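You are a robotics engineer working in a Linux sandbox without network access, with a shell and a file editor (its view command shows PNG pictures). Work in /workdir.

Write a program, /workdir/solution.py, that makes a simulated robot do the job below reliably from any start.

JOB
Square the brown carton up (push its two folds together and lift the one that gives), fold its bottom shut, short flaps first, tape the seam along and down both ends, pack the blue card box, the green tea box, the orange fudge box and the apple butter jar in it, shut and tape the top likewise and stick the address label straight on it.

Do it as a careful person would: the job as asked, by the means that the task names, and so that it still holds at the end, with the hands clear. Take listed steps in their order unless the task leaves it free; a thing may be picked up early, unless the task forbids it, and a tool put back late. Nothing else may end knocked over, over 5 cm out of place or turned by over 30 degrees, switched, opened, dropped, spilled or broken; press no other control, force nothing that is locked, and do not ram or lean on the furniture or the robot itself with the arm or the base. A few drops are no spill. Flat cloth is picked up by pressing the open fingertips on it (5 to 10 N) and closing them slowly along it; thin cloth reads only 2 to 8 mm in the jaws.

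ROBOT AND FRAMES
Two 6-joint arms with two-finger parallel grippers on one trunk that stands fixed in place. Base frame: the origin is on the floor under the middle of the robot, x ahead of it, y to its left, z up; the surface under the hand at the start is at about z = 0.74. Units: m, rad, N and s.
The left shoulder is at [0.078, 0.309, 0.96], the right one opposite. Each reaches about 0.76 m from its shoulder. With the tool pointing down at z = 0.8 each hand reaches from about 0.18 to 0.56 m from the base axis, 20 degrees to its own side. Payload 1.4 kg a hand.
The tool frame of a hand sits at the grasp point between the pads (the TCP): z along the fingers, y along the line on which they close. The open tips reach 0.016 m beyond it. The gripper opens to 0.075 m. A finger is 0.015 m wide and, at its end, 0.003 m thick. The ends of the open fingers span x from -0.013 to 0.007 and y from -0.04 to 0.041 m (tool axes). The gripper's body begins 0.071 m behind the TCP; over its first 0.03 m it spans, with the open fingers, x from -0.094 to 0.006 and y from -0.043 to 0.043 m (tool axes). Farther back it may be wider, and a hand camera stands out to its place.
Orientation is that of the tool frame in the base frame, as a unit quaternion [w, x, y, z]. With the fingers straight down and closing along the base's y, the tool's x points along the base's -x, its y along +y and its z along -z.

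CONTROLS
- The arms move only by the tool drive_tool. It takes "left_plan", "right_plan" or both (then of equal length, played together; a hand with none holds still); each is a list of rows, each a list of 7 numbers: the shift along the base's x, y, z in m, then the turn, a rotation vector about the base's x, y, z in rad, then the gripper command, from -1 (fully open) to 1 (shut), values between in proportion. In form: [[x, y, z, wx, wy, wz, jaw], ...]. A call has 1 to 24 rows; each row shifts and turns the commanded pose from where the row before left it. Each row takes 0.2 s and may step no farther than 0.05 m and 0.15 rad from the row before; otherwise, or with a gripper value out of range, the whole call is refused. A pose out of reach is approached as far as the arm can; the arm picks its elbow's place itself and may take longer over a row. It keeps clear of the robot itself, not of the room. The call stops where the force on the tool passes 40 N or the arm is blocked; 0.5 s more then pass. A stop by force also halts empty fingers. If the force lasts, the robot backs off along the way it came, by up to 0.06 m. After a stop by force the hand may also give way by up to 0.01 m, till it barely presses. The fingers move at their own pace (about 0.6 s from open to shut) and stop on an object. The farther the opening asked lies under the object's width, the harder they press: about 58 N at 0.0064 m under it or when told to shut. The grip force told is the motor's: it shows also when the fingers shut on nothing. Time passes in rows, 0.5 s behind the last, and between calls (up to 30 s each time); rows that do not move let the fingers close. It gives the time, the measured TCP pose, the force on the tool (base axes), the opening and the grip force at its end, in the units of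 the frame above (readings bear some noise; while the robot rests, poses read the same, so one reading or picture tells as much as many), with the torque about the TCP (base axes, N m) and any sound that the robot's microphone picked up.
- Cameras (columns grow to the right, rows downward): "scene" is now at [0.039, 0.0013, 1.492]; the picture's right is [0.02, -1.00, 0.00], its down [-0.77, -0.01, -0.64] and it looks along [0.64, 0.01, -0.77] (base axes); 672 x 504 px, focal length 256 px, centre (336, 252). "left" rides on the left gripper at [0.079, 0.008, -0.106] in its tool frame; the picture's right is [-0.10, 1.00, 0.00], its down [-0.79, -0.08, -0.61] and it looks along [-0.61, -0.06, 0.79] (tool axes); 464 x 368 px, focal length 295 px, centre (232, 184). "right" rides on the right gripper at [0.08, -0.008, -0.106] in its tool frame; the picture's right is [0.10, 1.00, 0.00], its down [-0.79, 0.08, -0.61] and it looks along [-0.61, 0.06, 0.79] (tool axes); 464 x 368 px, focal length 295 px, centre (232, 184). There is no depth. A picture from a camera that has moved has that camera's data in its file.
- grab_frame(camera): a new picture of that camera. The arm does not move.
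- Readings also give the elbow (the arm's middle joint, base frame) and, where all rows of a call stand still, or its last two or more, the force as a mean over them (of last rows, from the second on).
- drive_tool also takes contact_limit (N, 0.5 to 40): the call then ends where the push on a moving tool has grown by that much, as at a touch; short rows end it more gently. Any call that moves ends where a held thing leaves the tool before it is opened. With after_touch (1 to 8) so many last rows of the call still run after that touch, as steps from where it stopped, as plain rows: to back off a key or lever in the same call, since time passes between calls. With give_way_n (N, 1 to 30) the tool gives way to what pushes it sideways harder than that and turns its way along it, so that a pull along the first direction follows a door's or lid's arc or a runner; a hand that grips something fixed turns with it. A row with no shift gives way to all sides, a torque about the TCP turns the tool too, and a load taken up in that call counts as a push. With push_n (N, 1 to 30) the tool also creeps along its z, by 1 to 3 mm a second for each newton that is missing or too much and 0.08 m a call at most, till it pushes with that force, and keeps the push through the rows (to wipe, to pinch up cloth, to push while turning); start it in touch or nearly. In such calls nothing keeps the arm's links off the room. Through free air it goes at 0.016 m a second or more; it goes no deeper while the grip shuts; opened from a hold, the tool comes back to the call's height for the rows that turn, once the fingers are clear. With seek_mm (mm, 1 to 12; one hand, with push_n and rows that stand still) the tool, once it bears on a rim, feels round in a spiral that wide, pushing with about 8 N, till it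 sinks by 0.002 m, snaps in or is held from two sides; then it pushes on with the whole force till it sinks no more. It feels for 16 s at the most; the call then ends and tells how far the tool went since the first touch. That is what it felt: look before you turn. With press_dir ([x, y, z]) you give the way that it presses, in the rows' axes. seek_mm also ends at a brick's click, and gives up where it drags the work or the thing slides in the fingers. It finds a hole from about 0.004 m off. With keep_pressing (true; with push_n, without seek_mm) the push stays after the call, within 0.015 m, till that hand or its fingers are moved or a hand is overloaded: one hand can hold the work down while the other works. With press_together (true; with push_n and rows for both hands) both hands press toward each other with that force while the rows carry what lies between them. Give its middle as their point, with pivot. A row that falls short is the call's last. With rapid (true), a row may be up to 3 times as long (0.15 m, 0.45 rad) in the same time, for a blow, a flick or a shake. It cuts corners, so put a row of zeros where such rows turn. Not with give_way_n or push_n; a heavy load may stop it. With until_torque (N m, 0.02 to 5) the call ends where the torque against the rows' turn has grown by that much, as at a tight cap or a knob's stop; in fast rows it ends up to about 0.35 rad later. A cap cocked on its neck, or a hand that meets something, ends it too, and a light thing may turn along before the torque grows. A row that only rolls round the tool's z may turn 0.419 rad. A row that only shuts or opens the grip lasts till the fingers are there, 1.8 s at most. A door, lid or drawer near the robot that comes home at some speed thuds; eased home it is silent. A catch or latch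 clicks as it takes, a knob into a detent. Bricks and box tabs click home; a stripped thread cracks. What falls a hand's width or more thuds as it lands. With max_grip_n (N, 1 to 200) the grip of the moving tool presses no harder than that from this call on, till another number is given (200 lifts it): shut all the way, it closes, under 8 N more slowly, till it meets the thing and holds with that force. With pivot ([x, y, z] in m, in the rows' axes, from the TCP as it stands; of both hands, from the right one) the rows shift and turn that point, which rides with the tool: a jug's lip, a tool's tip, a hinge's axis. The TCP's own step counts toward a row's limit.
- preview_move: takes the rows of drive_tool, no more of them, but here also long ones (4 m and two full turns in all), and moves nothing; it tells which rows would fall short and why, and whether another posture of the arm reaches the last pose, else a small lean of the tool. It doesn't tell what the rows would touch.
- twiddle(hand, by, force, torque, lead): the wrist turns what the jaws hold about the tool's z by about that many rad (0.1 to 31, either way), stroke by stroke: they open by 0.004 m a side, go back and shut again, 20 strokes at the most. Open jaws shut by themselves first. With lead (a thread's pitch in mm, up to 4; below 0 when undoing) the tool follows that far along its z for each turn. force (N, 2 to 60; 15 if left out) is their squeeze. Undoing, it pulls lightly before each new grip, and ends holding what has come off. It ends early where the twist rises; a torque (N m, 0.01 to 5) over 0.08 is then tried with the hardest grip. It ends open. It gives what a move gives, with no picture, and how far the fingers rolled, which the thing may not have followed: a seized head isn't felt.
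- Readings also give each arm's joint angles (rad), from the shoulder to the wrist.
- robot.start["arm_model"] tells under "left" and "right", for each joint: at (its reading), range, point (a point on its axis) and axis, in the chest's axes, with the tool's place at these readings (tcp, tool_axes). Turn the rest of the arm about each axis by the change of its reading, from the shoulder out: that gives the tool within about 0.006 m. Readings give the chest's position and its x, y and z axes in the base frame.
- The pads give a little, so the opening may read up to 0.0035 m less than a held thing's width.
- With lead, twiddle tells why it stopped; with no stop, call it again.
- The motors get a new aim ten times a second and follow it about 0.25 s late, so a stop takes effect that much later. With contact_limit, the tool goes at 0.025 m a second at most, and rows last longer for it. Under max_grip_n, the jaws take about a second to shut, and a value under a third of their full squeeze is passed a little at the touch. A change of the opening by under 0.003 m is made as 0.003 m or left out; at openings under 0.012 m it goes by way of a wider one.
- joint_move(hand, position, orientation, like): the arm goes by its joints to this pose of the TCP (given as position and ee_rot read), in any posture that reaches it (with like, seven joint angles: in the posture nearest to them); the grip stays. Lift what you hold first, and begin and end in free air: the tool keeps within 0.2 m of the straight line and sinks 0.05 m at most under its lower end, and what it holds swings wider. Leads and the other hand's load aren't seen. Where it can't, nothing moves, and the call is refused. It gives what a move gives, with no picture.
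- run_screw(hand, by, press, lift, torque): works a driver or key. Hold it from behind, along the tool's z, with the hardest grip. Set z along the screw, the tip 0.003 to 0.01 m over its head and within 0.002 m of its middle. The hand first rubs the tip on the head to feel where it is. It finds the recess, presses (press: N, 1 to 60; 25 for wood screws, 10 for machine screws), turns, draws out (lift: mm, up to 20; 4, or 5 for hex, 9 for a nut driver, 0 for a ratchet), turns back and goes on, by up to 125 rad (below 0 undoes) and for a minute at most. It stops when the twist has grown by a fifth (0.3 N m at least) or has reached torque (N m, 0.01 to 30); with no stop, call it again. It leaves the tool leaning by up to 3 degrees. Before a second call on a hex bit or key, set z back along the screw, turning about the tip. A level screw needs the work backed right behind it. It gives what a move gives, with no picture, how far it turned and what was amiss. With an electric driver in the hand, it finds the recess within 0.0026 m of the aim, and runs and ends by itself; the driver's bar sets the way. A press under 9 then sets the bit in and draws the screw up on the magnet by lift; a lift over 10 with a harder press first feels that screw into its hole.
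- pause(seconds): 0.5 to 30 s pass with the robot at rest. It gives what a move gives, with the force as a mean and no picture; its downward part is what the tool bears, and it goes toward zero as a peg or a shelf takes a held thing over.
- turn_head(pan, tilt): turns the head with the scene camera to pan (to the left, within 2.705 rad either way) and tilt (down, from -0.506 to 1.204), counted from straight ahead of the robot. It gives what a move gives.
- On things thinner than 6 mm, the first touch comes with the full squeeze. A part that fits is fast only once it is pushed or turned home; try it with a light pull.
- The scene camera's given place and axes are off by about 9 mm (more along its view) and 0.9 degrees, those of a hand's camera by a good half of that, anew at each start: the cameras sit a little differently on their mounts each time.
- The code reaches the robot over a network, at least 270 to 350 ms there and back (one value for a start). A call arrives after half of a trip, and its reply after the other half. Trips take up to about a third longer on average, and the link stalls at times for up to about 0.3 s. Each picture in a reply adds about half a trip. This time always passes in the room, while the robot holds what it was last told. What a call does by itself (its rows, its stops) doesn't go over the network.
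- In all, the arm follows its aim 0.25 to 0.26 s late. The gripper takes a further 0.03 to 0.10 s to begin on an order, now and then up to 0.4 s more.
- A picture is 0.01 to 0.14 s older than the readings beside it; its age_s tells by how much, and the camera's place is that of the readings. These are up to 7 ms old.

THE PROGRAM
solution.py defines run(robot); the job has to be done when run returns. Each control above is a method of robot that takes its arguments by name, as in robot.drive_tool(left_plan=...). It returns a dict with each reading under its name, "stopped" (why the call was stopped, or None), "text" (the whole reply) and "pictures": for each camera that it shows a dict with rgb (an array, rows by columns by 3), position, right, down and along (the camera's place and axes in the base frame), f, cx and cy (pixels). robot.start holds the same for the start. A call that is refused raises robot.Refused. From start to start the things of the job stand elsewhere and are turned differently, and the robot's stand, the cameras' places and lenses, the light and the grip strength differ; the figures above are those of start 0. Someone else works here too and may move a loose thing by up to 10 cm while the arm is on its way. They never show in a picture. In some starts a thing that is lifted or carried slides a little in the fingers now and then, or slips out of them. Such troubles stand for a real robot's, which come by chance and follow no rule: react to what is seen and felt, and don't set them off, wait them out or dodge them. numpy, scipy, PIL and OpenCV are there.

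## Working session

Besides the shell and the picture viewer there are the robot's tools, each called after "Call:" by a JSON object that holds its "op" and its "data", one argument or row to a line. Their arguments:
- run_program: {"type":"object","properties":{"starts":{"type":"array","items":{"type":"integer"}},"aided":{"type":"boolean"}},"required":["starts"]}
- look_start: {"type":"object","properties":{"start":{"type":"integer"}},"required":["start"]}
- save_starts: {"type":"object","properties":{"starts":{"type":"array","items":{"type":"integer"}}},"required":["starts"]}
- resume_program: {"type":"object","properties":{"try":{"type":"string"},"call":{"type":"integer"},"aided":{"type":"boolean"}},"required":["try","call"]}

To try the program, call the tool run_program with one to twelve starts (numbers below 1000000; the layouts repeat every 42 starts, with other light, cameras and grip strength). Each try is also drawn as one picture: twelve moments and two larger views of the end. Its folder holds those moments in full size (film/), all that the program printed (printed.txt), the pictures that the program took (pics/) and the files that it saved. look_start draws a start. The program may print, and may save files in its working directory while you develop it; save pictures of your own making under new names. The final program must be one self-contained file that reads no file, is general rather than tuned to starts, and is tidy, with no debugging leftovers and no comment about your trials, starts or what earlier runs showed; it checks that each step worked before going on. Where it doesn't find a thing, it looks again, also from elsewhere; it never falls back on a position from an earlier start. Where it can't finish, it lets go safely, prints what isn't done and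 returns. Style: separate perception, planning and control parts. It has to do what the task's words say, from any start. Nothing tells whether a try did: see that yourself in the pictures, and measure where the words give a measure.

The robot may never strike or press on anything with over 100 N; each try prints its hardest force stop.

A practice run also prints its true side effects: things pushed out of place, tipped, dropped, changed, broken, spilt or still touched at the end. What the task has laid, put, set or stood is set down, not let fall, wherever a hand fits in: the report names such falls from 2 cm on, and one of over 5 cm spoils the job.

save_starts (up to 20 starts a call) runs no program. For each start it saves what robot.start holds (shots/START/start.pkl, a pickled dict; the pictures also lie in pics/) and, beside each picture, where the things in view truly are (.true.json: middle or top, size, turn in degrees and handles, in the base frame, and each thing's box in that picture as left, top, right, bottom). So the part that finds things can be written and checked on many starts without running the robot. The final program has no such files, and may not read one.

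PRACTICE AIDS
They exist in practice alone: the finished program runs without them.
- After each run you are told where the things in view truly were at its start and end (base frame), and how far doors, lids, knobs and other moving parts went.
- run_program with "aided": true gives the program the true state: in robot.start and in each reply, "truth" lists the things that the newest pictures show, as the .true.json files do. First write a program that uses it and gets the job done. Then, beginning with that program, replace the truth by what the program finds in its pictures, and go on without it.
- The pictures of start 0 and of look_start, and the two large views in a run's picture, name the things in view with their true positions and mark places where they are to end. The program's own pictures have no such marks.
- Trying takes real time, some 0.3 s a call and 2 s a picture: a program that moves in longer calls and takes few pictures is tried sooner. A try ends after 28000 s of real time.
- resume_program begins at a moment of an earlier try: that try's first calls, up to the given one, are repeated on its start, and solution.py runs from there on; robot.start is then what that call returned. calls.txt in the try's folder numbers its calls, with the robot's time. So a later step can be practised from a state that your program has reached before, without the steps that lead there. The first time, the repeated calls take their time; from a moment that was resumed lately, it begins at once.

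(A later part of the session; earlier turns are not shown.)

```bash
cd /workdir && cat src/40_perception.py
```

```text
# ======================================================================================
# Perception
# ======================================================================================

def ramp(values, zero, one):
    return np.clip((values - zero) / (one - zero), 0, 1)


def filled(likeness):
    """The likeness with the print on its patches taken as part of them."""
    patches = cv2.morphologyEx(np.uint8(likeness > 0.5), cv2.MORPH_CLOSE, np.ones((3, 3)))
    cv2.drawContours(patches, cv2.findContours(patches, cv2.RETR_EXTERNAL, cv2.CHAIN_APPROX_SIMPLE)[0], -1, 1, -1)
    return np.maximum(likeness, cv2.erode(patches, np.ones((3, 3))))


@dataclass
class Camera(Frame):
    focal: float
    centre: np.ndarray

    @staticmethod
    def of(picture):
        return Camera(V(*picture['position']), np.c_[picture['right'], picture['down'], picture['along']],
                      picture['f'], V(picture['cx'], picture['cy']) - 0.5)

    def adjusted(self, errors):
        """The camera shifted and turned in its own axes."""
        return replace(self, origin=self.place(errors[:3]), axes=self.axes @ turn_of(errors[3:6]))

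    def project(self, points):
        local = self.local(points)
        return self.centre + self.focal * local[..., :2] / np.maximum(local[..., 2:], 0.02)

    def ground(self, pixels, z=TABLE_Z):
        u, v = np.moveaxis((pixels - self.centre) / self.focal, -1, 0)
        rays = self.along(u, v, 1)
        return self.origin + rays * ((z - self.origin[2]) / np.minimum(rays[..., 2:], -1e-3))


class View(Camera):
    """One picture, with its camera and with its colours told relative to the table's."""

    def __init__(self, camera, rgb):
        super().__init__(camera.origin, camera.axes, camera.focal, camera.centre)
        rgb = np.asarray(rgb, np.float32)
        self.shape = rgb.shape[:2]
        self.hidden = np.zeros(self.shape, bool)
        sample = rgb[self.mask([BASE.box((0.3, -0.6, TABLE_Z), (0.6, 0.35, TABLE_Z)).corners()])]
        sample = sample if len(sample) > 500 else rgb.reshape(-1, 3)
        pale = sample[sample.max(1) < 1.4 * sample.min(1) + 2]
        pale = pale if len(pale) > 100 else sample
        self.tone = rgb / np.median(pale[pale.mean(1) >= np.percentile(pale.mean(1), 50)], 0)
        self.light = self.tone.mean(2)
        self.tint = -np.diff(np.log(self.tone + 0.03))

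    def pixels(self, points):
        """Rows and columns in which the points are seen."""
        u, v = np.moveaxis(np.clip(self.project(points) + 0.5, 0, V(*self.shape[::-1]) - 1).astype(int), -1, 0)
        return v, u

    def draw(self, canvas, hulls, value=1, corner=0, zoom=1):
        for hull in hulls:
            pixels = np.clip((self.project(hull) - corner + 0.5) * zoom - 0.5, -9000, 9000)
            cv2.fillConvexPoly(canvas, cv2.convexHull(np.int32(np.round(pixels * 16))), value, shift=4)

    def mask(self, hulls, grow=0, dots=np.empty((0, 3))):
        canvas = np.zeros(self.shape, np.uint8)
        self.draw(canvas, hulls)
        canvas[self.pixels(dots)] = 1
        return (cv2.dilate if grow >= 0 else cv2.erode)(canvas, np.ones((2 * abs(grow) + 1,) * 2)) > 0

    def hide(self, centres, radii):
        """Mark what the given balls cover as not seen."""
        canvas = np.zeros(self.shape, np.uint8)
        rim = np.c_[disc(1, 0)[:, :2], np.zeros(16)] @ self.axes.T
        self.draw(canvas, [centre + rim * (1.1 * radius + 0.007) for centre, radius in zip(centres, radii)
                           if (centre - self.origin) @ self.axes[:, 2] > radius + 0.03])
        self.hidden |= cv2.morphologyEx(canvas, cv2.MORPH_CLOSE, np.ones((7, 7))) > 0

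    def brown(self):
        return ramp(self.tint.sum(-1), 0.1, 0.32)

    def dark(self):
        """Black, or a dark bluish grey, but not a shadow."""
        bluish = ramp(self.light, 0.7, 0.5) * ramp(self.tint.sum(-1), -0.02, -0.1)
        return np.maximum(ramp(self.light, 0.38, 0.26), bluish) * ramp(length(self.tint), 0.45, 0.3)

    def pale(self):
        return ramp(length(self.tint), 0.2, 0.1) * ramp(self.light, 0.4, 0.6)

    def red(self):
        return ramp(self.tint[..., 0] - np.abs(self.tint[..., 1]), 0.15, 0.45)

    def tinted(self, tint, spread, least):
        """How much each pixel has the hue of a tint, and at least the given share of its strength."""
        tint = V(*tint)
        share = self.tint @ tint / np.dot(tint, tint)
        askew = length(self.tint - share[..., None] * tint) / length(tint)
        return (ramp(share, least - 0.12, least + 0.12)
                * ramp(askew / np.maximum(share, 0.3), spread + 0.1, spread - 0.1))

    def plain(self):
        """Where the picture is bright and of one colour for some way round."""
        smooth, window = cv2.GaussianBlur(np.float32(self.tone), (0, 0), 1.2), np.ones((19, 19))
        spread = (cv2.dilate(smooth, window) - cv2.erode(smooth, window)).max(-1)
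        return (spread < 0.3 * self.light) & (self.light > 0.4) & ~self.hidden

    def blobs(self, likeness, z, smallest):
        """Places on a level of the patches that are alike, the largest first."""
        found = cv2.morphologyEx(np.uint8((likeness > 0.5) & ~self.hidden), cv2.MORPH_CLOSE, np.ones((3, 3)))
        _, _, stats, centres = cv2.connectedComponentsWithStats(found)
        places = self.ground(centres[1:], z)
        areas = stats[1:, cv2.CC_STAT_AREA] * (length(places - self.origin) / self.focal) ** 2
        return [places[i] for i in np.argsort(-areas) if areas[i] > smallest]


class Fit:
    """Fits the outline of a thing to evidence that is 1 on it, -1 off it and 0 where unknown."""

    def __init__(self, view, evidence, things, margin=0.05):
        self.view = view
        points = np.vstack([hull for thing in things for hull in thing.hulls()])
        pixels = view.project(points)
        pad = margin * view.focal / length(points.mean(0) - view.origin)
        size = V(*view.shape[::-1])
        self.corner = np.clip(pixels.min(0) - pad, 0, size - 2).astype(int)
        (u0, v0), (u1, v1) = self.corner, np.clip(pixels.max(0) + pad, self.corner + 2, size).astype(int)
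        self.zoom = int(np.clip(500 / max(u1 - u0, v1 - v0), 1, 5))
        crop = cv2.GaussianBlur(np.float32(np.where(view.hidden, 0, evidence)[v0:v1, u0:u1]), (0, 0), 0.9)
        self.evidence = cv2.resize(crop, None, fx=self.zoom, fy=self.zoom, interpolation=cv2.INTER_LINEAR)

    def outline(self, thing):
        canvas = np.zeros(self.evidence.shape, np.uint8)
        self.view.draw(canvas, thing.hulls(), 1, self.corner, self.zoom)
        self.view.draw(canvas, thing.holes(), 0, self.corner, self.zoom)
        return canvas

    def score(self, thing):
        """Evidence within the outline, in pixels."""
        canvas = self.outline(thing)
        return cv2.mean(self.evidence, canvas)[0] * cv2.countNonZero(canvas) / self.zoom ** 2

    def quality(self, thing):
        """Mean evidence within the outline, and the share of a band round it that speaks against it."""
        canvas = self.outline(thing)
        inner, outer = (cv2.dilate(canvas, np.ones((2 * n * self.zoom + 1,) * 2)) for n in (1, 4))
        return cv2.mean(self.evidence, canvas)[0], cv2.mean(np.maximum(self.evidence, 0), outer - inner)[0]

    def refine(self, guesses, steps, keep=3, stiffness=0.0, rounds=5):
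        """Climb from the best guesses by steps in the named fields, which halve each round."""
        names, sizes = list(steps), V(*steps.values())
        random = np.random.default_rng(0)
        results = []
        for guess in sorted(guesses, key=self.score, reverse=True)[:keep]:
            start = V(*[getattr(guess, name) for name in names])

            def varied(offset):
                return replace(guess, **dict(zip(names, start + offset * sizes)))

            def merit(offset):
                return self.score(varied(offset)) - np.sum(stiffness * offset ** 2)
            best = np.zeros(len(names))
            top = merit(best)
            for scale in 0.5 ** np.arange(rounds):
                for _ in range(12):
                    before = top
                    mixed = random.normal(size=(len(names), len(names))) / np.sqrt(len(names))
                    for move in np.vstack([np.eye(len(names)), mixed]) * scale:
                        for trial in (best + move, best - move):
                            if (value := merit(trial)) > top:
                                best, top = trial, value
                                break
                    if top < before + 0.05:
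                        break
            results.append((top, varied(best)))
        return max(results, key=lambda result: result[0])[1]


PLACE = dict(x=0.008, y=0.008, yaw=6)


def find_table(view):
    guesses = [Table(x, y, 0) for x in np.arange(0.1, 0.4, 0.05) for y in np.arange(-0.5, 0.2, 0.05)]
    fit = Fit(view, 2 * filled(view.pale()) - 1, guesses)
    table = fit.refine(guesses, dict(x=0.02, y=0.02, yaw=2), keep=1, rounds=4)
    return table if fit.quality(table)[0] > 0.2 else None


def find_leaflet(view, table):
    evidence = np.where(view.mask(table.hulls(), 1), 0, 2 * filled(view.pale() * (view.light > 0.65)) - 1)
    guesses = [Leaflet(x, y, 0) for x in np.arange(0.45, 0.85, 0.03) for y in np.arange(-0.6, 0.3, 0.04)]
    leaflet = Fit(view, evidence, guesses).refine(guesses, PLACE)
    fit = Fit(view, evidence, [leaflet])
    leaflet = fit.refine([leaflet], PLACE)
    return leaflet if fit.quality(leaflet)[0] > 0.1 else None


def brown_print(view, leaflet):
    """Points of the leaflet that look like card."""
    a, b, d = leaflet.hulls()[0][[0, 1, 2]]
    up, across = np.meshgrid(np.linspace(0, 1, 100), np.linspace(0, 1, 140))
    points = a + np.outer(up, b - a) + np.outer(across, d - a)
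    return points[view.brown()[view.pixels(points)] > 0.3]


def likeness(view, thing):
    """How much each pixel looks like a good, the feeder or the gun."""
    if isinstance(thing, Good):
        return filled(view.tinted(thing.tint, *thing.tolerance))
    return view.dark() if isinstance(thing, Feeder) else filled(view.red())


def guesses_at(thing, place):
    """Ways in which a thing can lie so that a patch of its colour is at the place."""
    if isinstance(thing, Good):
        yaws, offsets = [0] if thing.round else range(0, 180, 15), [NIL]
    elif isinstance(thing, Feeder):
        yaws, offsets = range(-75, 76, 15), [V(x, y, 0) for x in (-0.015, 0, 0.015) for y in (-0.015, 0, 0.015)]
    else:
        yaws, offsets = range(-90, 91, 15), [Gun.ROLL, Gun(0, 0, 0).handle().origin * (1, 1, 0)]
    return [replace(thing, x=x, y=y, yaw=yaw) for yaw in yaws for offset in offsets
            for x, y, _ in [place - Rz(yaw) @ offset]]


def find_thing(view, thing, allowed):
    """The best fit of a good, the feeder or the gun at the patches that have its colour."""
    alike = likeness(view, thing)
    height = 0.8 * thing.points()[:, 2].max() + 0.2 * TABLE_Z
    found = []
    for place in [p for p in view.blobs(alike, height, 4e-4) if allowed(p)][:4]:
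        guesses = guesses_at(thing, place)
        fit = Fit(view, 2 * alike - 1, guesses)
        best = fit.refine(guesses, PLACE)
        inside, around = fit.quality(best)
        if allowed(best.points().mean(0)):
            found.append((inside - 2 * around, best))
    quality, best = max(found, key=lambda pair: pair[0], default=(0, None))
    return best if quality > 0.2 else None


def carton_evidence(view, scene):
    """Brown speaks for the carton only in front of what is pale, since floors and goods can be brown too."""
    evidence = 2 * view.brown() - 1
    others = [box.corners() for thing in scene.things(scene.leaflet, scene.carton) for box in thing.boxes()]
    sure = (view.mask(scene.table.hulls() + scene.leaflet.hulls(), -1)
            & ~view.mask(others, 1, scene.brown_print))
    return np.where(sure, evidence, np.minimum(evidence, 0))


def fit_carton(view, evidence, shape, free):
    """The carton in one shape, near its place or else anywhere, and the merit of that fit."""
    anywhere = [replace(shape, x=x, y=y, yaw=yaw) for x in np.arange(0.25, 0.62, 0.04)
                for y in np.arange(-0.4, 0.12, 0.04) for yaw in range(-40, 61, 20)]
    for guesses in ([shape], anywhere):
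        carton = Fit(view, evidence, guesses, 0.12).refine(guesses, dict(x=0.02, y=0.02, yaw=10), rounds=3)
        fit = Fit(view, evidence, [carton])
        carton = fit.refine([carton], {**PLACE, **free})
        inside, around = fit.quality(carton)
        if inside > 0.3 and around < 0.08:
            return carton, fit.score(carton)
    return None, 0


def find_carton(view, scene, shapes, free):
    """The best fit in any of the shapes. An open box lies or stands in one outline; lying, it is dark in front."""
    def merit(fit):
        carton, score = fit
        if carton and carton.tail_shut and not carton.standing:
            opening, whole = view.mask([carton.mouth()]), view.mask(carton.hulls())
            score *= 1.32 - 0.4 * view.light[opening].mean() / view.light[whole].mean()
        return score
    evidence = carton_evidence(view, scene)
    return max((fit_carton(view, evidence, shape, free) for shape in shapes), key=merit)[0]


def has_moved(view, scene, thing, most=0.014):
    """Whether what can be seen of a thing speaks against its being where it was."""
    evidence = carton_evidence(view, scene) if isinstance(thing, Carton) else 2 * likeness(view, thing) - 1
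    glare = view.tone.max(2) > 1.15
    fit = Fit(view, np.where(glare, np.maximum(evidence, 0), evidence), [thing])
    area = cv2.countNonZero(fit.outline(thing)) / fit.zoom ** 2
    refit = fit.refine([thing], PLACE, stiffness=0.004 * area, rounds=3)
    return fit.quality(thing)[0] < -0.15 or length(refit.points() - thing.points()).max() > most


def find_held_gun(view, before, gun):
    """How the gun sits in the hand, from what has changed since a view without it."""
    change = ramp(length(view.tint - before.tint) + 0.6 * np.abs(view.light - before.light), 0.15, 0.4)
    fit = Fit(view, np.where(before.hidden, 0, 2 * change - 1), [gun])
    gun = fit.refine([gun], dict(slid=0.005, tipped=3), stiffness=3)
    return gun if fit.quality(gun)[0] > 0.2 else None


def is_taped(view, carton):
    """Whether the seam and the left wall below it are more orange than the card beside them."""
    along = np.r_[np.linspace(-0.1, 0.1, 12), [Carton.LONG / 2] * 2][:, None]
    heights = np.r_[[Carton.CARD / 2] * 12, -0.013, -0.03][:, None]
    seam, card = (view.tint.sum(-1)[view.pixels(carton.rim.at(V(-across, across), along, heights))]
                  for across in (0.011, 0.052))
    return (seam.mean(1) > np.median(card) + 0.25).all()


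def is_packed(view, good, carton):
    """Whether a good is seen in the carton. Card in deep shade looks as warm as some of them."""
    alike = view.tinted(good.tint, *good.tolerance) * ((view.light > 0.24) | (view.tint[..., 0] < 0))
    alike = cv2.blur(alike, (9, 9))
    return any((np.abs(carton.frame.local(place)[:2]) < V(Carton.WIDE, Carton.LONG) / 2).all()
               for place in view.blobs(alike, TABLE_Z + 0.04, 5e-4))


def is_loaded(view, feeder):
    """Whether the label lies on the feeder."""
    top = feeder.frame.box((-0.05, -0.03, Feeder.HEIGHT), (0.025, 0.03, Feeder.HEIGHT)).corners()
    seen = view.mask([top]) & ~view.hidden
    return seen.sum() > 30 and view.dark()[seen].mean() < 0.5


def find_label(view, carton):
    """The label on the carton's top, if it is there."""
    evidence = 2 * filled((1 - view.brown()) * view.mask([carton.panels()[:4, 2]], -2)) - 1
    guesses = [Label(*carton.frame.at(across, along, 0)[:2], carton.yaw + askew) for askew in (-20, 0, 20)
               for across in (-0.035, 0, 0.035) for along in (-0.04, 0, 0.04)]
    fit = Fit(view, evidence, guesses)
    label = fit.refine(guesses, PLACE)
    return label if fit.quality(label)[0] > 0.4 else None


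def find_fingertip(view, empty, pose, reach):
    """Pixel of the shut fingers' tip, within reach of where it should be, against a view without them."""
    zoom, radius = 5, 9
    expected = view.project(pose.place(TIP))
    corner, size = np.round(expected).astype(int) - radius - reach, 2 * (radius + reach) + 1
    if corner.min() < 0 or (corner + size > view.shape[::-1]).any():
        return None
    window = np.s_[corner[1]:corner[1] + size, corner[0]:corner[0] + size]
    now, before = view.tone[window], empty.tone[window]
    hulls = [pose.place(hull) for hull in SHUT_FINGERS]
    beside = ~view.mask(hulls, 2)[window]
    change = np.float32(length(now - before * np.median(now[beside] / (before[beside] + 1e-3), 0)))
    cover = ramp(change / np.maximum(cv2.dilate(change, np.ones((7, 7))), 0.2), 0.15, 0.7)
    cover = cv2.resize(np.float32(cover), None, fx=zoom, fy=zoom, interpolation=cv2.INTER_LINEAR)
    shape = np.zeros(cover.shape, np.uint8)
    view.draw(shape, hulls, 1, corner, zoom)
    margin = reach * zoom
    shape = cv2.GaussianBlur(np.float32(shape), (0, 0), 0.6 * zoom)[margin:-margin, margin:-margin]
    middle = len(shape) // 2
    weight = cv2.circle(np.zeros_like(shape), (middle, middle), middle, 1, -1)
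    misfit, _, shift, _ = cv2.minMaxLoc(cv2.matchTemplate(cover, shape, cv2.TM_SQDIFF, mask=weight))
    shift = (V(*shift) - margin) / zoom
    good = misfit < 0.25 * (shape * weight).sum() and np.abs(shift).max() < reach
    return expected + shift if good else None


class Calibration:
    """Errors of the scene camera's mount and of the arms, from fingertips seen in pictures.

    The unknowns are of unit spread. With the tool straight down in front of its shoulder, an arm's
    TCP is nearly where it is read, whatever the errors of its joints.
    """

    MOUNT = np.r_[0.006, 0.006, 0.009, np.radians([0.6] * 3)]
    ZEROS = np.radians([0.4, 0.15, 0.15, 2.4, 1.2, 2.7])
    PLACE, NOISE = 0.0015, 0.55

    def __init__(self):
        self.unknowns, self.covariance = np.zeros(24), np.eye(24)
        self.sightings = []
        self.levers = {}
        for arm in ARMS:
            arm.errors = np.zeros(9)
            self.levers[arm] = arm.jacobian(arm.solve(V(0.33, 0.3 * arm.side, 0.95), DOWN)[0], NIL)

    def camera(self, camera, unknowns=None):
        return camera.adjusted(self.MOUNT * (self.unknowns if unknowns is None else unknowns)[:6])

    def errors(self, arm, unknowns):
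        own = unknowns[6:15] if arm is LEFT else unknowns[15:]
        zeros = self.ZEROS * own[:6]
        return np.r_[zeros, self.PLACE * own[6:] - zeros @ self.levers[arm]]

    def pixel(self, unknowns, camera, arm, joints):
        tcp, turn = arm.chain(joints, self.errors(arm, unknowns))[:2]
        return self.camera(camera, unknowns).project(tcp + turn @ TIP)

    def doubt(self, *sighting):
        """Covariance of the pixel at which a fingertip should be seen."""
        centre = self.pixel(self.unknowns, *sighting)
        slopes = np.stack([self.pixel(self.unknowns + step, *sighting) - centre
                           for step in 0.01 * np.eye(24)], -1) / 0.01
        return slopes @ self.covariance @ np.swapaxes(slopes, -1, -2) + self.NOISE ** 2 * np.eye(2)

    def add(self, pixel, *sighting):
        self.sightings.append((pixel, sighting))

        def residuals(unknowns):
            misses = np.ravel([self.pixel(unknowns, *seen) - at for at, seen in self.sightings])
            return np.r_[unknowns, 2.5 * np.arcsinh(misses / self.NOISE / 2.5)]
        solution = least_squares(residuals, self.unknowns)
        self.unknowns, self.covariance = solution.x, np.linalg.inv(solution.jac.T @ solution.jac)
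        for arm in ARMS:
            arm.errors = self.errors(arm, self.unknowns)
```

```bash
cd /workdir && cat src/30_things.py src/65_places.py
```

```text
# ======================================================================================
# Things
# ======================================================================================

def disc(radius, *heights):
    angles = np.arange(0, 360, 22.5)
    return np.vstack([vectors(radius * cosd(angles), radius * sind(angles), z) for z in heights])


@dataclass(frozen=True)
class Thing:
    """Something that stands on the table: boxes give its bulk, hulls its outline in a picture."""
    x: float
    y: float
    yaw: float

    @property
    def frame(self):
        return Frame.level(self.x, self.y, self.yaw)

    def boxes(self):
        raise NotImplementedError

    def hulls(self):
        return [box.corners() for box in self.boxes()]

    def holes(self):
        return []

    def points(self, spacing=0.04):
        return np.vstack([box.points(spacing) for box in self.boxes()])

    def apart(self, other):
        return np.hypot(self.x - other.x, self.y - other.y)

    def is_near(self, other, distance, angle):
        return self.apart(other) < distance and abs(self.yaw - other.yaw) < angle

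    def toward(self, other, shares):
        """Frames on the way to the place of another."""
        return Frame.level(self.x + (other.x - self.x) * shares, self.y + (other.y - self.y) * shares,
                           self.yaw + (other.yaw - self.yaw) * shares)


@dataclass(frozen=True)
class Table(Thing):
    """Its frame lies in the middle of the near edge."""
    DEPTH, WIDTH = 0.65, 1.2

    def boxes(self):
        return [self.frame.box((0, -self.WIDTH / 2, -0.03), (self.DEPTH, self.WIDTH / 2, 0))]

    def hulls(self):
        return [self.boxes()[0].corners()[1::2]]

    def inset(self, points):
        """How far points lie within the edges."""
        x, y, _ = np.moveaxis(self.frame.local(points), -1, 0)
        return np.min([x, self.DEPTH - x, self.WIDTH / 2 - np.abs(y)], 0)


@dataclass(frozen=True)
class Leaflet(Thing):
    """A board that leans away from the robot; its frame lies on its foot."""
    WIDTH, HEIGHT, LEAN = 0.42, 0.297, 28

    def boxes(self):
        return [self.frame.child(NIL, Ry(self.LEAN)).box((-0.004, -self.WIDTH / 2, 0),
                                                         (0.05, self.WIDTH / 2, self.HEIGHT))]

    def hulls(self):
        return [self.frame.child(NIL, Ry(self.LEAN)).box((0, -self.WIDTH / 2, 0),
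                                                         (0, self.WIDTH / 2, self.HEIGHT)).corners()]


LABEL = V(0.114, 0.076, 0)


@dataclass(frozen=True)
class Feeder(Thing):
    """The label lies on top and juts out toward the frame's -x."""
    name = 'label feeder'
    HEIGHT, LABEL_AT = 0.075, -0.026

    def boxes(self):
        return [self.frame.box((-0.056, -0.057, 0), (0.056, 0.057, self.HEIGHT)), self.label()]

    def label(self):
        return Box(self.frame.at(self.LABEL_AT, 0, self.HEIGHT), self.frame.axes, LABEL / 2)

    def hulls(self):
        return [self.boxes()[0].corners()]

    def holes(self):
        return [self.label().corners()]


@dataclass(frozen=True)
class Label(Thing):
    """The label on the shut carton, with its long side along the frame's y."""

    def boxes(self):
        return [Box(self.frame.at(0, 0, Carton.WALL + Carton.CARD), self.frame.axes, LABEL[[1, 0, 2]] / 2)]


@dataclass(frozen=True)
class Good(Thing):
    name: str
    size: tuple
    tint: tuple                         # log of red over green and of green over blue
    tolerance: tuple                    # spread in hue and least share of the tint's strength
    round: bool = False
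    z: float = TABLE_Z

    @property
    def frame(self):
        return Frame.level(self.x, self.y, self.yaw, self.z)

    def boxes(self):
        long, wide, high = self.size
        return [self.frame.box((-long / 2, -wide / 2, 0), (long / 2, wide / 2, high))]

    def turns(self, step):
        """Angles by which it is worth turning."""
        return V(0) if self.round else np.arange(-90, 91, step)

    def hulls(self):
        """Of the jar, only the lid."""
        long, _, high = self.size
        return [self.frame.place(disc(long / 2, high - 0.011, high))] if self.round else super().hulls()


GOODS = [Good(0, 0, 0, 'blue card box', (0.09, 0.058, 0.02), (-0.33, -0.55), (0.5, 0.3)),
         Good(0, 0, 0, 'green tea box', (0.1, 0.052, 0.038), (-0.42, 0.46), (0.5, 0.22)),
         Good(0, 0, 0, 'orange fudge box', (0.075, 0.048, 0.03), (0.62, 0.8), (0.4, 0.5)),
         Good(0, 0, 0, 'apple butter jar', (0.048, 0.048, 0.048), (0.17, 0.63), (0.27, 0.4), round=True)]


@dataclass(frozen=True)
class Gun(Thing):
    """The tape gun on its side; its frame lies under the roller, with x from handle to roller."""
    name = 'tape gun'
    ROLL = V(-0.117, 0.056, 0)
    HANDLE = 0.022                      # its width in the jaws
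    MIDDLE = 0.029                      # height of the tape's and the handle's middle
    WEIGHT, CENTRE = 4.5, V(-0.155, 0.05, MIDDLE)

    def handle(self):
        return self.frame.box((-0.294, 0.02, 0.013), (-0.175, 0.045, 0.045))

    def boxes(self):
        return [self.handle(), self.frame.box((-0.12, -0.013, 0), (0.013, 0.035, 0.056)),
                *[self.frame.child(self.ROLL, Rz(yaw)).box((-0.056, -0.03, 0), (0.056, 0.03, 0.058))
                  for yaw in (0, 60, 120)]]

    def hulls(self):
        """Only the red parts: handle and hub."""
        return [self.handle().corners(), self.frame.place(self.ROLL + disc(0.038, 0.056))]


@dataclass(frozen=True)
class HeldGun:
    """The gun in a hand, and how it has slid and tipped from the grasp that was meant."""
    hand: Frame
    meant: Frame
    slid: float = 0.0
    tipped: float = 0.0

    @property
    def grasp(self):
        """The tool's frame in the gun's."""
        return Frame(self.meant.origin - V(self.slid, 0, 0), Ry(-self.tipped) @ self.meant.axes)

    def hulls(self):
        """Handle, roll, plate, and the tape from the roll to the roller."""
        roller, roll = disc(0.013, 0.005, 0.053), Gun.ROLL + disc(0.056, 0.005, 0.053)
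        plate = np.vstack([disc(0.013, 0), Gun.ROLL + disc(0.03, 0)])
        parts = Gun(0, 0, 0).handle().corners() - TABLE_Z * UP, roll, plate, np.vstack([roller, roll[3::16]])
        return [self.hand.place(self.grasp.local(part)) for part in parts]

    def holes(self):
        return []


@dataclass(frozen=True)
class Carton(Thing):
    """The carton, lying on a long wall or standing on one end, with its frame on the table.

    The lead end faces the robot or is up. Flap angles count inward from straight on; those of the
    lead end are, as it stands, the near, right, far and left flap's.
    """
    standing: bool = False
    shear: float = 2.0                  # angle between the walls: 0 flat, 90 square
    near: float = 0.0
    right: float = 0.0
    far: float = 0.0
    left: float = 0.0
    tail_shut: bool = False

    name = 'carton'
    LONG, WIDE, WALL, FLAP, CARD = 0.2234, 0.1634, 0.101, 0.08, 0.0035

    @property
    def rim(self):
        """Frame in the middle of the upper flaps' hinges, as the carton stands."""
        return self.frame.child(V(0, 0, self.WALL + (0.002 if self.tail_shut else self.FLAP + 0.001)))

    def panels(self):
        """The four corners of each wall, then of each lead flap, then of each open tail flap."""
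        slant = self.WIDE * V(sind(self.shear), -cosd(self.shear), 0)
        first = V(0, self.LONG / 2, 0) - (slant / 2 if self.standing else 0)
        ring = first + np.array([NIL, V(0, -self.LONG, 0), V(0, -self.LONG, 0) + slant, slant])
        start, end = ring, np.roll(ring, -1, 0)
        inward = np.cross(UP, end - start) / length(end - start)[:, None]
        angles = V(self.near, self.right, self.far, self.left)[:, None]
        sunk = V(0, 0.004, 0, 0.004)[:, None] * UP
        reach = self.FLAP * (cosd(angles) * UP + sind(angles) * inward)

        def strip(low, high):
            return np.stack([start + low, end + low, end + high, start + high], 1)
        quads = [strip(-self.WALL * UP, NIL), strip(-sunk, reach - sunk)]
        if not self.tail_shut:
            quads.append(strip(-self.WALL * UP, sunk - (self.WALL + self.FLAP) * UP))
        if self.standing:
            return self.rim.place(np.concatenate(quads))
        return self.frame.child(V(-self.WALL / 2, 0, self.CARD), Ry(-90)).place(np.concatenate(quads))

    def mouth(self):
        """The outer corners of the lead flaps."""
        return self.panels()[4:8, 2:].reshape(-1, 3)

    def hulls(self):
        panels = self.panels()
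        return [*panels, panels[:4, 0] if self.tail_shut else panels[8:, 2]]

    def boxes(self):
        boxes = []
        for a, b, _, d in self.panels():
            u, v = (b - a) / length(b - a), (d - a) / length(d - a)
            boxes.append(Box((b + d) / 2, np.c_[u, v, np.cross(u, v)],
                             V(length(b - a), length(d - a), self.CARD) / 2))
        return boxes


@dataclass
class Scene:
    """What is known to be where."""
    table: Table
    leaflet: Leaflet
    brown_print: np.ndarray             # points of the leaflet that could be taken for the carton
    feeder: Feeder = None
    gun: Gun = None
    carton: Carton = None
    goods: dict = field(default_factory=dict)

    def things(self, *without):
        things = [self.leaflet, self.feeder, self.gun, self.carton, *self.goods.values()]
        return [thing for thing in things if thing and not any(thing is out for out in without)]

    def room(self, *without):
        return Room([box for thing in self.things(*without) for box in thing.boxes()], self.table.boxes())


# ======================================================================================
# Planning: where each step is done
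# ======================================================================================

SHUT = dict(near=90.0, right=90.0, far=90.0, left=90.0)
STAGE = np.array([(0.33, 0.06, TABLE_Z, 0.085)])        # where the left hand passes goods to the right


def around(thing, xs, ys, yaws, scales=(0.05, 0.05, 15)):
    """Other places for a thing, each with a cost that grows with its distance."""
    return [(np.sum((V(x - thing.x, y - thing.y, yaw - thing.yaw) / scales) ** 2),
             replace(thing, x=x, y=y, yaw=yaw)) for x in xs for y in ys for yaw in yaws]


def resting(table, points, least):
    if table.inset(points).min() < least:
        raise Setback('the place is too near the table\'s edge')


def in_the_way(thing, needed, margin=0.02):
    """Whether a thing comes near any of some balls (x, y, z, radius)."""
    return min((box.distance(needed[:, :3]) - needed[:, 3]).min() for box in thing.boxes()) < margin


def plan_sealing(carton, table, room):
    """Closing and taping the upper end of the standing carton."""
    resting(table, carton.panels()[:4].reshape(-1, 3), -0.005)
    plan = plan_steadying(carton, carton, room)
    short = plan_short_flaps(carton, room, plan.paths[2][-1:])
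    return plan + short + plan_long_flaps(carton, room, short.paths[2]) + plan_taping(carton, GUN_GRASP, room)


@dataclass
class Places:
    """The carton as it is to lie or stand for each stage, and the space that the work needs."""
    flat: Carton
    upturned: Carton
    lying: Carton
    upright: Carton
    needed: np.ndarray


def choose_places(scene):
    """Places for all stages, as if the goods and the gun were out of the way."""
    table, start = scene.table, scene.carton
    loose = [start, scene.gun, *scene.goods.values()]
    room = scene.room(*loose)
    xs, ys = np.arange(0.345, 0.53, 0.015), np.arange(-0.25, -0.02, 0.02)

    def squaring(flat):
        resting(table, flat.frame.at(V(-0.146, -0.111), V(0, -0.29), 0), 0.012)
        plan = sweep(room, flat.points()) + plan_squaring(flat, room)
        plan += plan_raising(replace(flat, x=flat.x + NUDGE + 0.004, shear=90), upturned, room)
        return plan if flat is start else plan + plan_drag(start, flat, room)

    def turning(tube):
        resting(table, tube.frame.at(-0.131, V(-0.112, 0.112), 0), 0.008)
        return plan_tumble(replace(upturned, **SHUT), tube, room) + plan_raising(tube, upright, room)

    def at_bottom(carton):
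        later = plan_tumble(replace(carton, **SHUT), Carton(0.48, -0.12, 5), Room([], []))
        return plan_sealing(carton, table, room) + Plan(cost=later.cost)

    def at_top(carton):
        later = (plan_stowing(GOODS[1], carton, room)
                 + plan_labelling(scene.feeder, replace(carton, **SHUT), scene.room(scene.feeder, *loose)))
        return plan_sealing(carton, table, room) + Plan(cost=later.cost)

    work = Carton(0.43, -0.13, 30, standing=True, shear=90)
    upturned, bottom = cheapest(around(work, xs, ys, (22, 28, 34, 40), (0.08, 0.08, 20)), at_bottom, 25)
    upright, top = cheapest(around(replace(work, tail_shut=True), xs, ys, (22, 28, 34, 40), (0.08, 0.08, 20)), at_top, 25)
    lying, turn = cheapest(around(Carton(0.46, -0.13, 10, shear=90, tail_shut=True), xs, ys, (-10, 0, 10, 20),
                                  (0.08, 0.08, 30)), turning, 15)
    options = around(replace(start, x=0.45, y=-0.14, yaw=0), np.arange(0.395, 0.53, 0.01), np.arange(-0.29, -0.02, 0.02),
                     range(-20, 16, 5), (0.1, 0.1, 25))
    options = [(cost + (max(flat.y - table.y - 0.14, 0) / 0.04) ** 2, flat) for cost, flat in [(-1.5, start)] + options]
    flat, square = cheapest(options, squaring, 30)
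    needed = (square + bottom + turn + top).swept()
    return Places(flat, upturned, lying, upright, needed[needed[:, 2] - needed[:, 3] < TABLE_Z + 0.09])


def plan_gun_parking(scene, places):
    """The nearest place for the gun where it is out of the way and can be taken up for taping."""
    gun, room = scene.gun, scene.room(scene.gun)
    later = scene.room(scene.gun, scene.carton).holding(*places.upturned.boxes())

    def parking(target):
        resting(scene.table, target.frame.place(np.array([NIL, Gun.ROLL, Gun.CENTRE])), 0.04)
        if in_the_way(target, places.needed):
            raise Setback('there is no place for the tape gun')
        plan = plan_gun_lift(target, later)
        return Plan(cost=plan.cost) + (Plan() if target is gun else plan_gun_slide(gun, target, room))
    options = around(gun, np.arange(0.4, 0.7, 0.025), np.arange(-0.66, -0.4, 0.025), range(10, 71, 10), (0.15, 0.15, 60))
    return cheapest([(-2, gun)] + options, parking)


def plan_gun_return(gun, home, room):
    """The place nearest to where the gun first lay to which it can be slid back."""
    options = [(share, Gun(*(V(*astuple(home)) * (1 - share) + V(*astuple(gun)) * share))) for share in np.linspace(0, 1, 9)]
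    return cheapest(options, lambda target: plan_gun_slide(gun, target, room), 1)[0]


def plan_clearing(good, scene, needed):
    """The nearest place for a good that is out of the way, and the move there."""
    room = scene.room(good)

    def clearing(target, margin):
        resting(scene.table, target.points(), margin / 3)
        if room.space(target.points()).min() < margin + 0.005 or in_the_way(target, needed, margin):
            raise Setback(f'there is no place for the {good.name}')
        return by_either_hand(lambda arm: plan_move(arm, good, target, room))
    options = around(good, np.arange(0.23, 0.68, 0.02), np.arange(-0.02, 0.46, 0.02), good.yaw + good.turns(45), (0.2, 0.2, 120))
    with suppress(Setback):
        return cheapest(options, lambda target: clearing(target, 0.03), 6)
    return cheapest(options, lambda target: clearing(target, 0.015), 12)


def plan_passing(good, scene):
    """A place from which the right hand can pack a good, and the move there."""
    room = scene.room(good)

    def passing(target):
        resting(scene.table, target.points(), 0.005)
        if room.space(target.points()).min() < 0.025:
            raise Setback(f'there is no place for the {good.name}')
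        onward = Plan(cost=plan_packing(target, scene.carton, scene.room(good, scene.carton)).cost)
        return by_either_hand(lambda arm: plan_move(arm, good, target, room)) + onward
    yaws = good.yaw + good.turns(30)
    return cheapest(around(replace(good, x=0.32, y=0.09), np.arange(0.24, 0.5, 0.025), np.arange(-0.04, 0.2, 0.025),
                           yaws, (0.08, 0.06, 150)), passing, 12)
```

```bash
cd /workdir && cat t_fold3.py && OMP_NUM_THREADS=1 timeout 300 python t_fold3.py 095 | cut -c1-200 | head -60
```

```text
import dv,pickle,sys,collections
from core import *
D=collections.defaultdict(list)
for run in sys.argv[1:]:
 for st,L in dv.logs(run):
    L=[e for e in L if 'state' in e]; F=None; last={}; seen=collections.Counter()
    for n,name,r,note in pickle.load(open(f'runs/{run}_start{st}/calls.pkl','rb')):
        if not note.startswith('fold'): continue
        if name=='grab_frame':
            e=[e for e in L if e['n']==n][0]; S=loads(e['state']); F=S['scene'].carton.rim; C=S['scene'].carton
            for a,x in zip(ARMS,S['errors']): a.errors=x
            continue
        if F is None or name!='drive_tool' or C.near>20: continue
        P={a:Frame(*a.chain(dv.joints(r,a))[:2]) for a in ARMS}; g={a:r[a.name+'_finger_gap'] for a in ARMS}
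        zr=F.axes.T@P[RIGHT].axes[:,2]; zl=F.axes.T@P[LEFT].axes[:,2]
        fr,fl=(-F.axes.T@r[a.name+'_force'] for a in (RIGHT,LEFT))
        if g[RIGHT]>.07 and zr[0]>.45 and abs(zr[1])<.4:
            pr=F.local(P[RIGHT].place(V(0,-.0375,.016))); pl=F.local(P[LEFT].place(V(0,.028,.016)))
            if length(pr-V(-.060,0,.030))>.075: continue
            kind,u,w,f,fy=('far',.0817-pl[0],pl[2],V(-fl[0],fl[2]),fl[1]) if zl[2]<-.46 else ('near',pr[0]+.0817,pr[2],fr[[0,2]],fr[1])
        elif .05<g[LEFT]<.06 and C.left<20 and zl[1]<-.7:
            p=F.local(P[LEFT].place(V(0.003,-.028,.016))); kind,u,w,f,fy='left',.1117-p[1],p[2]+.004,V(-fl[1],fl[2]),fl[0]
        elif g[RIGHT]<.002 and C.right<60:
            p=F.local(P[RIGHT].place(TIP)); kind,u,w,f,fy='right',.1117+p[1],p[2]+.004,fr[[1,2]],fr[0]
        else: continue
        a=np.arctan2(u,w); lv=np.hypot(u,w)
        if not .035<lv<.075: continue
        N=f[0]*np.cos(a)-f[1]*np.sin(a); T=f[0]*np.sin(a)+f[1]*np.cos(a); a=np.degrees(a)
        if a>last.get((kind,note),-99)+2: D[kind].append((a,lv,N,T,fy)); last[kind,note]=a
for kind,R in D.items():
    R=np.array(R); print(kind)
    for lo in range(-10,160 if kind=='right' else 100,10):
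        r=R[(R[:,0]>=lo)&(R[:,0]<lo+10)]
        if len(r)>2:
            a=r[:,0].mean(); model=(0.12+0.1*np.radians(a))*(1 if kind in('left','right') else 1.7)*ramp(a-24*(kind=='right'),-3,12)
            print('  %3d n%2d lever %d M %.2f±%.2f (model %.2f) T %.1f Y %.1f'%(a,len(r),r[:,1].mean()*1e3,np.median(r[:,1]*r[:,2]),(r[:,1]*r[:,2]).std(),model,r[:,3].mean(),r[:,4].mean()))
left
   -4 n18 lever 61 M 0.24±0.13 (model 0.00) T 0.5 Y 1.2
    5 n17 lever 60 M 0.26±0.14 (model 0.08) T -0.1 Y 0.6
   15 n20 lever 56 M 0.31±0.12 (model 0.15) T 0.3 Y 0.8
   24 n18 lever 52 M 0.29±0.07 (model 0.16) T 1.0 Y 0.3
   34 n14 lever 51 M 0.34±0.10 (model 0.18) T 0.7 Y -0.2
   44 n18 lever 52 M 0.35±0.08 (model 0.20) T 0.8 Y 0.2
   54 n16 lever 52 M 0.35±0.08 (model 0.22) T 0.4 Y -0.3
   64 n17 lever 53 M 0.39±0.06 (model 0.23) T 0.0 Y 0.2
   72 n 7 lever 53 M 0.42±0.09 (model 0.25) T 0.6 Y 0.0
   84 n13 lever 48 M 0.29±0.12 (model 0.27) T 1.3 Y 0.5
   93 n 6 lever 41 M 0.27±0.02 (model 0.28) T 0.9 Y 0.6
near
   -2 n19 lever 63 M 0.10±0.13 (model 0.00) T 0.9 Y 0.0
    5 n32 lever 64 M 0.25±0.15 (model 0.12) T 0.8 Y -0.2
   16 n18 lever 60 M 0.37±0.10 (model 0.25) T 1.4 Y 0.2
   25 n19 lever 57 M 0.40±0.10 (model 0.28) T 1.0 Y 0.4
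   37 n18 lever 56 M 0.43±0.08 (model 0.31) T 2.2 Y -0.3
   47 n17 lever 58 M 0.44±0.07 (model 0.34) T 1.3 Y -1.5
   57 n13 lever 58 M 0.45±0.08 (model 0.37) T 0.4 Y -1.9
   65 n16 lever 55 M 0.44±0.08 (model 0.40) T 0.1 Y -2.8
   73 n11 lever 52 M 0.43±0.12 (model 0.42) T -0.3 Y -3.0
   84 n15 lever 48 M 0.38±0.08 (model 0.46) T -0.8 Y -3.4
   96 n23 lever 46 M 0.46±0.09 (model 0.49) T 0.1 Y -4.0
far
   -4 n18 lever 56 M 0.13±0.08 (model 0.00) T 0.1 Y 1.1
    4 n31 lever 56 M 0.27±0.11 (model 0.11) T 0.6 Y 1.9
   14 n22 lever 56 M 0.42±0.12 (model 0.25) T 1.0 Y 1.6
   23 n14 lever 56 M 0.47±0.10 (model 0.27) T 1.7 Y 3.2
   34 n14 lever 57 M 0.47±0.06 (model 0.31) T 1.3 Y 2.5
   47 n12 lever 58 M 0.44±0.08 (model 0.34) T 1.7 Y 2.6
   56 n 6 lever 62 M 0.44±0.07 (model 0.37) T 1.6 Y 2.8
   64 n 8 lever 62 M 0.36±0.08 (model 0.39) T 1.0 Y 1.7
   74 n 9 lever 64 M 0.29±0.08 (model 0.43) T -0.5 Y -1.0
   86 n17 lever 62 M 0.30±0.16 (model 0.46) T -0.8 Y -0.7
   93 n11 lever 60 M 1.00±0.12 (model 0.48) T 0.8 Y -0.9
```

```bash
cd /workdir && cat src/50_planning.py
```

```text
# ======================================================================================
# Planning: paths, reach and clearance
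# ======================================================================================

@dataclass
class Path:
    """Course of one spot of a hand, with the tool's axes, the opening and the push at each key.

    Arrays with one more leading axis hold variants of the same course.
    """
    arm: Arm
    points: np.ndarray
    turns: np.ndarray
    gaps: np.ndarray = 0.0
    pushes: np.ndarray = (0, 0, 0)
    spot: np.ndarray = tuple(TIP)
    held: np.ndarray = None             # points, in the tool frame, of what the hand holds

    def __post_init__(self):
        self.spot = np.asarray(self.spot, float)
        shape = np.broadcast_shapes((1,), np.shape(self.points)[:-1], np.shape(self.turns)[:-2],
                                    np.shape(self.gaps), np.shape(self.pushes)[:-1])
        for name, tail in (('points', (3,)), ('turns', (3, 3)), ('gaps', ()), ('pushes', (3,))):
            setattr(self, name, np.broadcast_to(np.asarray(getattr(self, name), float), shape + tail))

    def __len__(self):
        return len(self.points)

    def __getitem__(self, keys):
        return replace(self, points=self.points[keys], turns=self.turns[keys],
                       gaps=self.gaps[keys], pushes=self.pushes[keys])

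    def __add__(self, later):
        """This course and then a later one, both told by the later one's spot."""
        first = replace(self, points=self.tcp() + self.turns @ later.spot)
        return replace(later, **{name: np.concatenate([getattr(first, name), getattr(later, name)])
                                 for name in ('points', 'turns', 'gaps', 'pushes')})

    def tcp(self):
        return self.points - self.turns @ self.spot

    def shifted(self, shift, **changes):
        return replace(self, points=self.points + shift, **changes)

    def within(self, frame):
        """The course, told in a frame or in one frame for each key, in the base frame."""
        return replace(self, points=frame.place(self.points), turns=frame.axes @ self.turns,
                       pushes=turned(frame.axes, self.pushes))

    def joints(self):
        return self.arm.solve(self.tcp(), self.turns)

    def aims(self):
        """Joint angles to command so that the soft joints give the pushes, and their margin."""
        joints, margin = self.joints()
        if self.pushes.any():
            joints = joints + turned(self.arm.jacobian(joints, self.spot), self.pushes) / Arm.STIFFNESS
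            margin = np.minimum(margin, np.minimum(joints - Arm.LOW, Arm.HIGH - joints).min(-1))
        return joints, margin

    def steps(self, step):
        """How many rows each leg between two keys needs."""
        return np.ceil(np.max([length(np.diff(self.points, axis=0)) / step,
                               length(turn_between(self.turns[:-1], self.turns[1:])) / min(0.13, 8 * step),
                               length(np.diff(self.pushes, axis=0)) / 2.5,
                               np.ones(len(self) - 1)], 0) - 1e-6).astype(int)

    def divided(self, counts):
        """The course after its first key, with each leg cut into so many equal parts."""
        leg = np.repeat(np.arange(len(counts)), counts)
        part = np.concatenate([np.arange(1, n + 1) / n for n in counts])[:, None]
        swing = turn_between(self.turns[leg], self.turns[leg + 1]) * part

        def between(values):
            return values[leg] + (values[leg + 1] - values[leg]) * part
        return replace(self, points=between(self.points), turns=turn_of(swing) @ self.turns[leg],
                       gaps=between(self.gaps[:, None])[:, 0], pushes=between(self.pushes))

    def swept(self):
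        """Balls (x, y, z, radius) that the arm fills along the course."""
        centres, radii = self.arm.balls(self.joints()[0], self.gaps.max(), self.held)
        return np.c_[centres.reshape(-1, 3), np.tile(radii, len(self))]


@dataclass
class Room:
    """What an arm has to keep clear of. Finger ends and held things may meet the touched boxes."""
    boxes: list
    touched: list
    balls: list = ()                    # of the other arm: a radius and a tree of centres for each size

    MARGIN, SELF_MARGIN = 0.03, 0.016   # what is liked, and what the robot keeps between its arms

    def holding(self, *boxes):
        return replace(self, boxes=[*self.boxes, *boxes])

    def touching(self, *boxes):
        return replace(self, touched=[*self.touched, *boxes])

    def solid(self):
        return replace(self.holding(*self.touched), touched=[])

    def beside(self, *paths):
        """The room with the other arm on the given paths."""
        balls = np.vstack([np.empty((0, 4))] + [path.swept() for path in paths])
        sizes = np.ceil(balls[:, 3] / 0.0045) * 0.0045
        return replace(self, balls=[(balls[sizes == size, 3].max(), cKDTree(balls[sizes == size, :3]))
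                                    for size in np.unique(sizes)])

    def space(self, points):
        """How far points stay from what may not be touched."""
        return np.min([box.distance(points) for box in (PLATFORM, *self.boxes)], 0)

    def clearance(self, arm, joints, gap=0.0, held=None, aims=None):
        centres, radii = arm.balls(joints, gap, held)
        shy = np.ones(len(radii), bool)
        shy[:FINGER_BALLS] = shy[len(HAND):-len(Arm.RADII)] = False
        least = arm.leeway(joints if aims is None else aims, gap, held)
        for boxes, some in ((self.boxes, slice(None)), (self.touched, shy)):
            for box in boxes:
                least = np.minimum(least, (box.distance(centres[..., some, :]) - radii[some]).min(-1))
        for radius, tree in self.balls:
            apart = tree.query(centres, distance_upper_bound=radius + 0.09)[0]
            least = np.minimum(least, (apart - radii).min(-1) - radius - self.SELF_MARGIN)
        return least

    def route(self, arm, start, goal, gap, held):
        """Postures, ending with the goal, between which the arm can go straight in joint space."""
        weights = V(0.4, 0.4, 0.3, 0.22, 0.18, 0.12)
        ends = np.array([start, goal])
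        at_ends = self.clearance(arm, ends, gap, held) - 0.002

        def apart(first, second):
            return length((first - second) * weights)

        def free(first, second, widening):
            first, second = np.broadcast_arrays(np.atleast_2d(first), np.atleast_2d(second))
            parts = np.linspace(0, 1, int(apart(first, second).max() / 0.02) + 3)[:, None]
            postures = first[:, None] + (second - first)[:, None] * parts
            wanted = np.minimum(self.MARGIN, (at_ends + widening * apart(postures[..., None, :], ends)).min(-1))
            return (self.clearance(arm, postures, gap, held) >= wanted).all(-1)

        if free(start, goal, 0.15)[0]:
            return [goal]
        random = np.random.default_rng(0)
        for widening, spread in itertools.product((0.15, 0.06, 0.01), (0.25, 0.45, 0.7, 0.35)):
            vias = start + (goal - start) * random.uniform(-0.2, 1.2, (160, 1)).clip(0, 1)
            vias = vias + spread * (random.normal(size=(160, 6)) - V(0, 0.6, 0.3, 0, 0, 0))
            vias = vias.clip(Arm.LOW + (0.1, 0.5, 0.5, 0.1, 0.4, 0.1), Arm.HIGH - (0.1, 0.1, 0.3, 0.1, 0.4, 0.1))
            vias = vias[(arm.solve(*arm.chain(vias)[:2])[1] > 0.05)
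                        & (self.clearance(arm, vias, gap, held) > self.MARGIN)][:60]
            if not len(vias):
                continue
            first, last = vias[free(start, vias, widening)], vias[free(goal, vias, widening)]
            ways = apart(start, first)[:, None] + apart(first[:, None], last) + apart(last, goal)
            i, j = np.unravel_index(np.argsort(ways, None)[:60], ways.shape)
            for k in np.flatnonzero(free(first[i], last[j], widening))[:1] if len(i) else ():
                return [first[i[k]], last[j[k]], goal]
        raise Setback(f'the {arm.name} arm finds no free way')


@dataclass
class Plan:
    """The paths of a step, what they cost, and the points through which its things are moved."""
    paths: list = field(default_factory=list)
    cost: float = 0.0
    moved: list = field(default_factory=list)

    def __iter__(self):
        return iter(self.paths)

    def __add__(self, other):
        return Plan(self.paths + other.paths, self.cost + other.cost, self.moved + other.moved)

    def swept(self):
        """Balls (x, y, z, radius) that arms and things fill in this step."""
        return np.vstack([path.swept() for path in self.paths]
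                         + [np.c_[points.reshape(-1, 3), np.zeros(points.size // 3)] for points in self.moved])


def choices(*values):
    """Every combination of the values given, as columns that broadcast against a path's keys."""
    return np.array(list(itertools.product(*values)), float).T[..., None]


def tightness(clearance):
    return np.where(clearance > 0, 6 * np.maximum(1 - clearance / Room.MARGIN, 0) ** 2, np.inf)


def choose(costs, *phases):
    """The variant that is best in reach, clearance and its own cost over phases of room and path."""
    arm = phases[0][1].arm
    margin = np.min([path.aims()[1].min(-1) for _, path in phases], 0)
    costs = np.ravel(costs) + 4 * np.maximum(1 - margin / 0.25, 0) ** 2
    order = [i for i in np.argsort(costs) if margin[i] > 0.02]
    choice, lowest = None, np.inf
    for some in (order[i:i + 12] for i in range(0, len(order), 12)):
        if costs[some[0]] >= lowest - 0.1:
            break
        clear = np.min([room.clearance(arm, path[some].joints()[0], path.gaps.max(), path.held, path[some].aims()[0]).min(-1)
                        for room, path in phases], 0)
        total = costs[some] + tightness(clear)
        if total.min() < lowest:
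            choice, lowest = some[total.argmin()], total.min()
    if choice is None:
        raise Setback(f'the {arm.name} hand has no {"room" if order else "reach"} for the move')
    return Plan([path[choice] for _, path in phases], lowest)


def sweep(room, points):
    """The plan of moving a thing through the given points."""
    cost = float(tightness(room.space(points).min() - Carton.CARD))      # flat card may lie between the points
    if cost == np.inf:
        raise Setback('there is no room to move the thing')
    return Plan([], cost, [points])


def cheapest(options, planner, compare=10):
    """The best option and its plan among the first few, by their own costs, that can be planned."""
    plans, trouble = [], Setback('there is no place for the move')
    for cost, option in sorted(options, key=lambda pair: pair[0]):
        try:
            plans.append((option, planner(option) + Plan(cost=cost)))
        except Setback as setback:
            trouble = setback
        if len(plans) == compare:
            break
    if not plans:
        raise trouble
    return min(plans, key=lambda pair: pair[1].cost)


def by_either_hand(planner):
    return cheapest([(0, arm) for arm in ARMS], planner)[1]
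```

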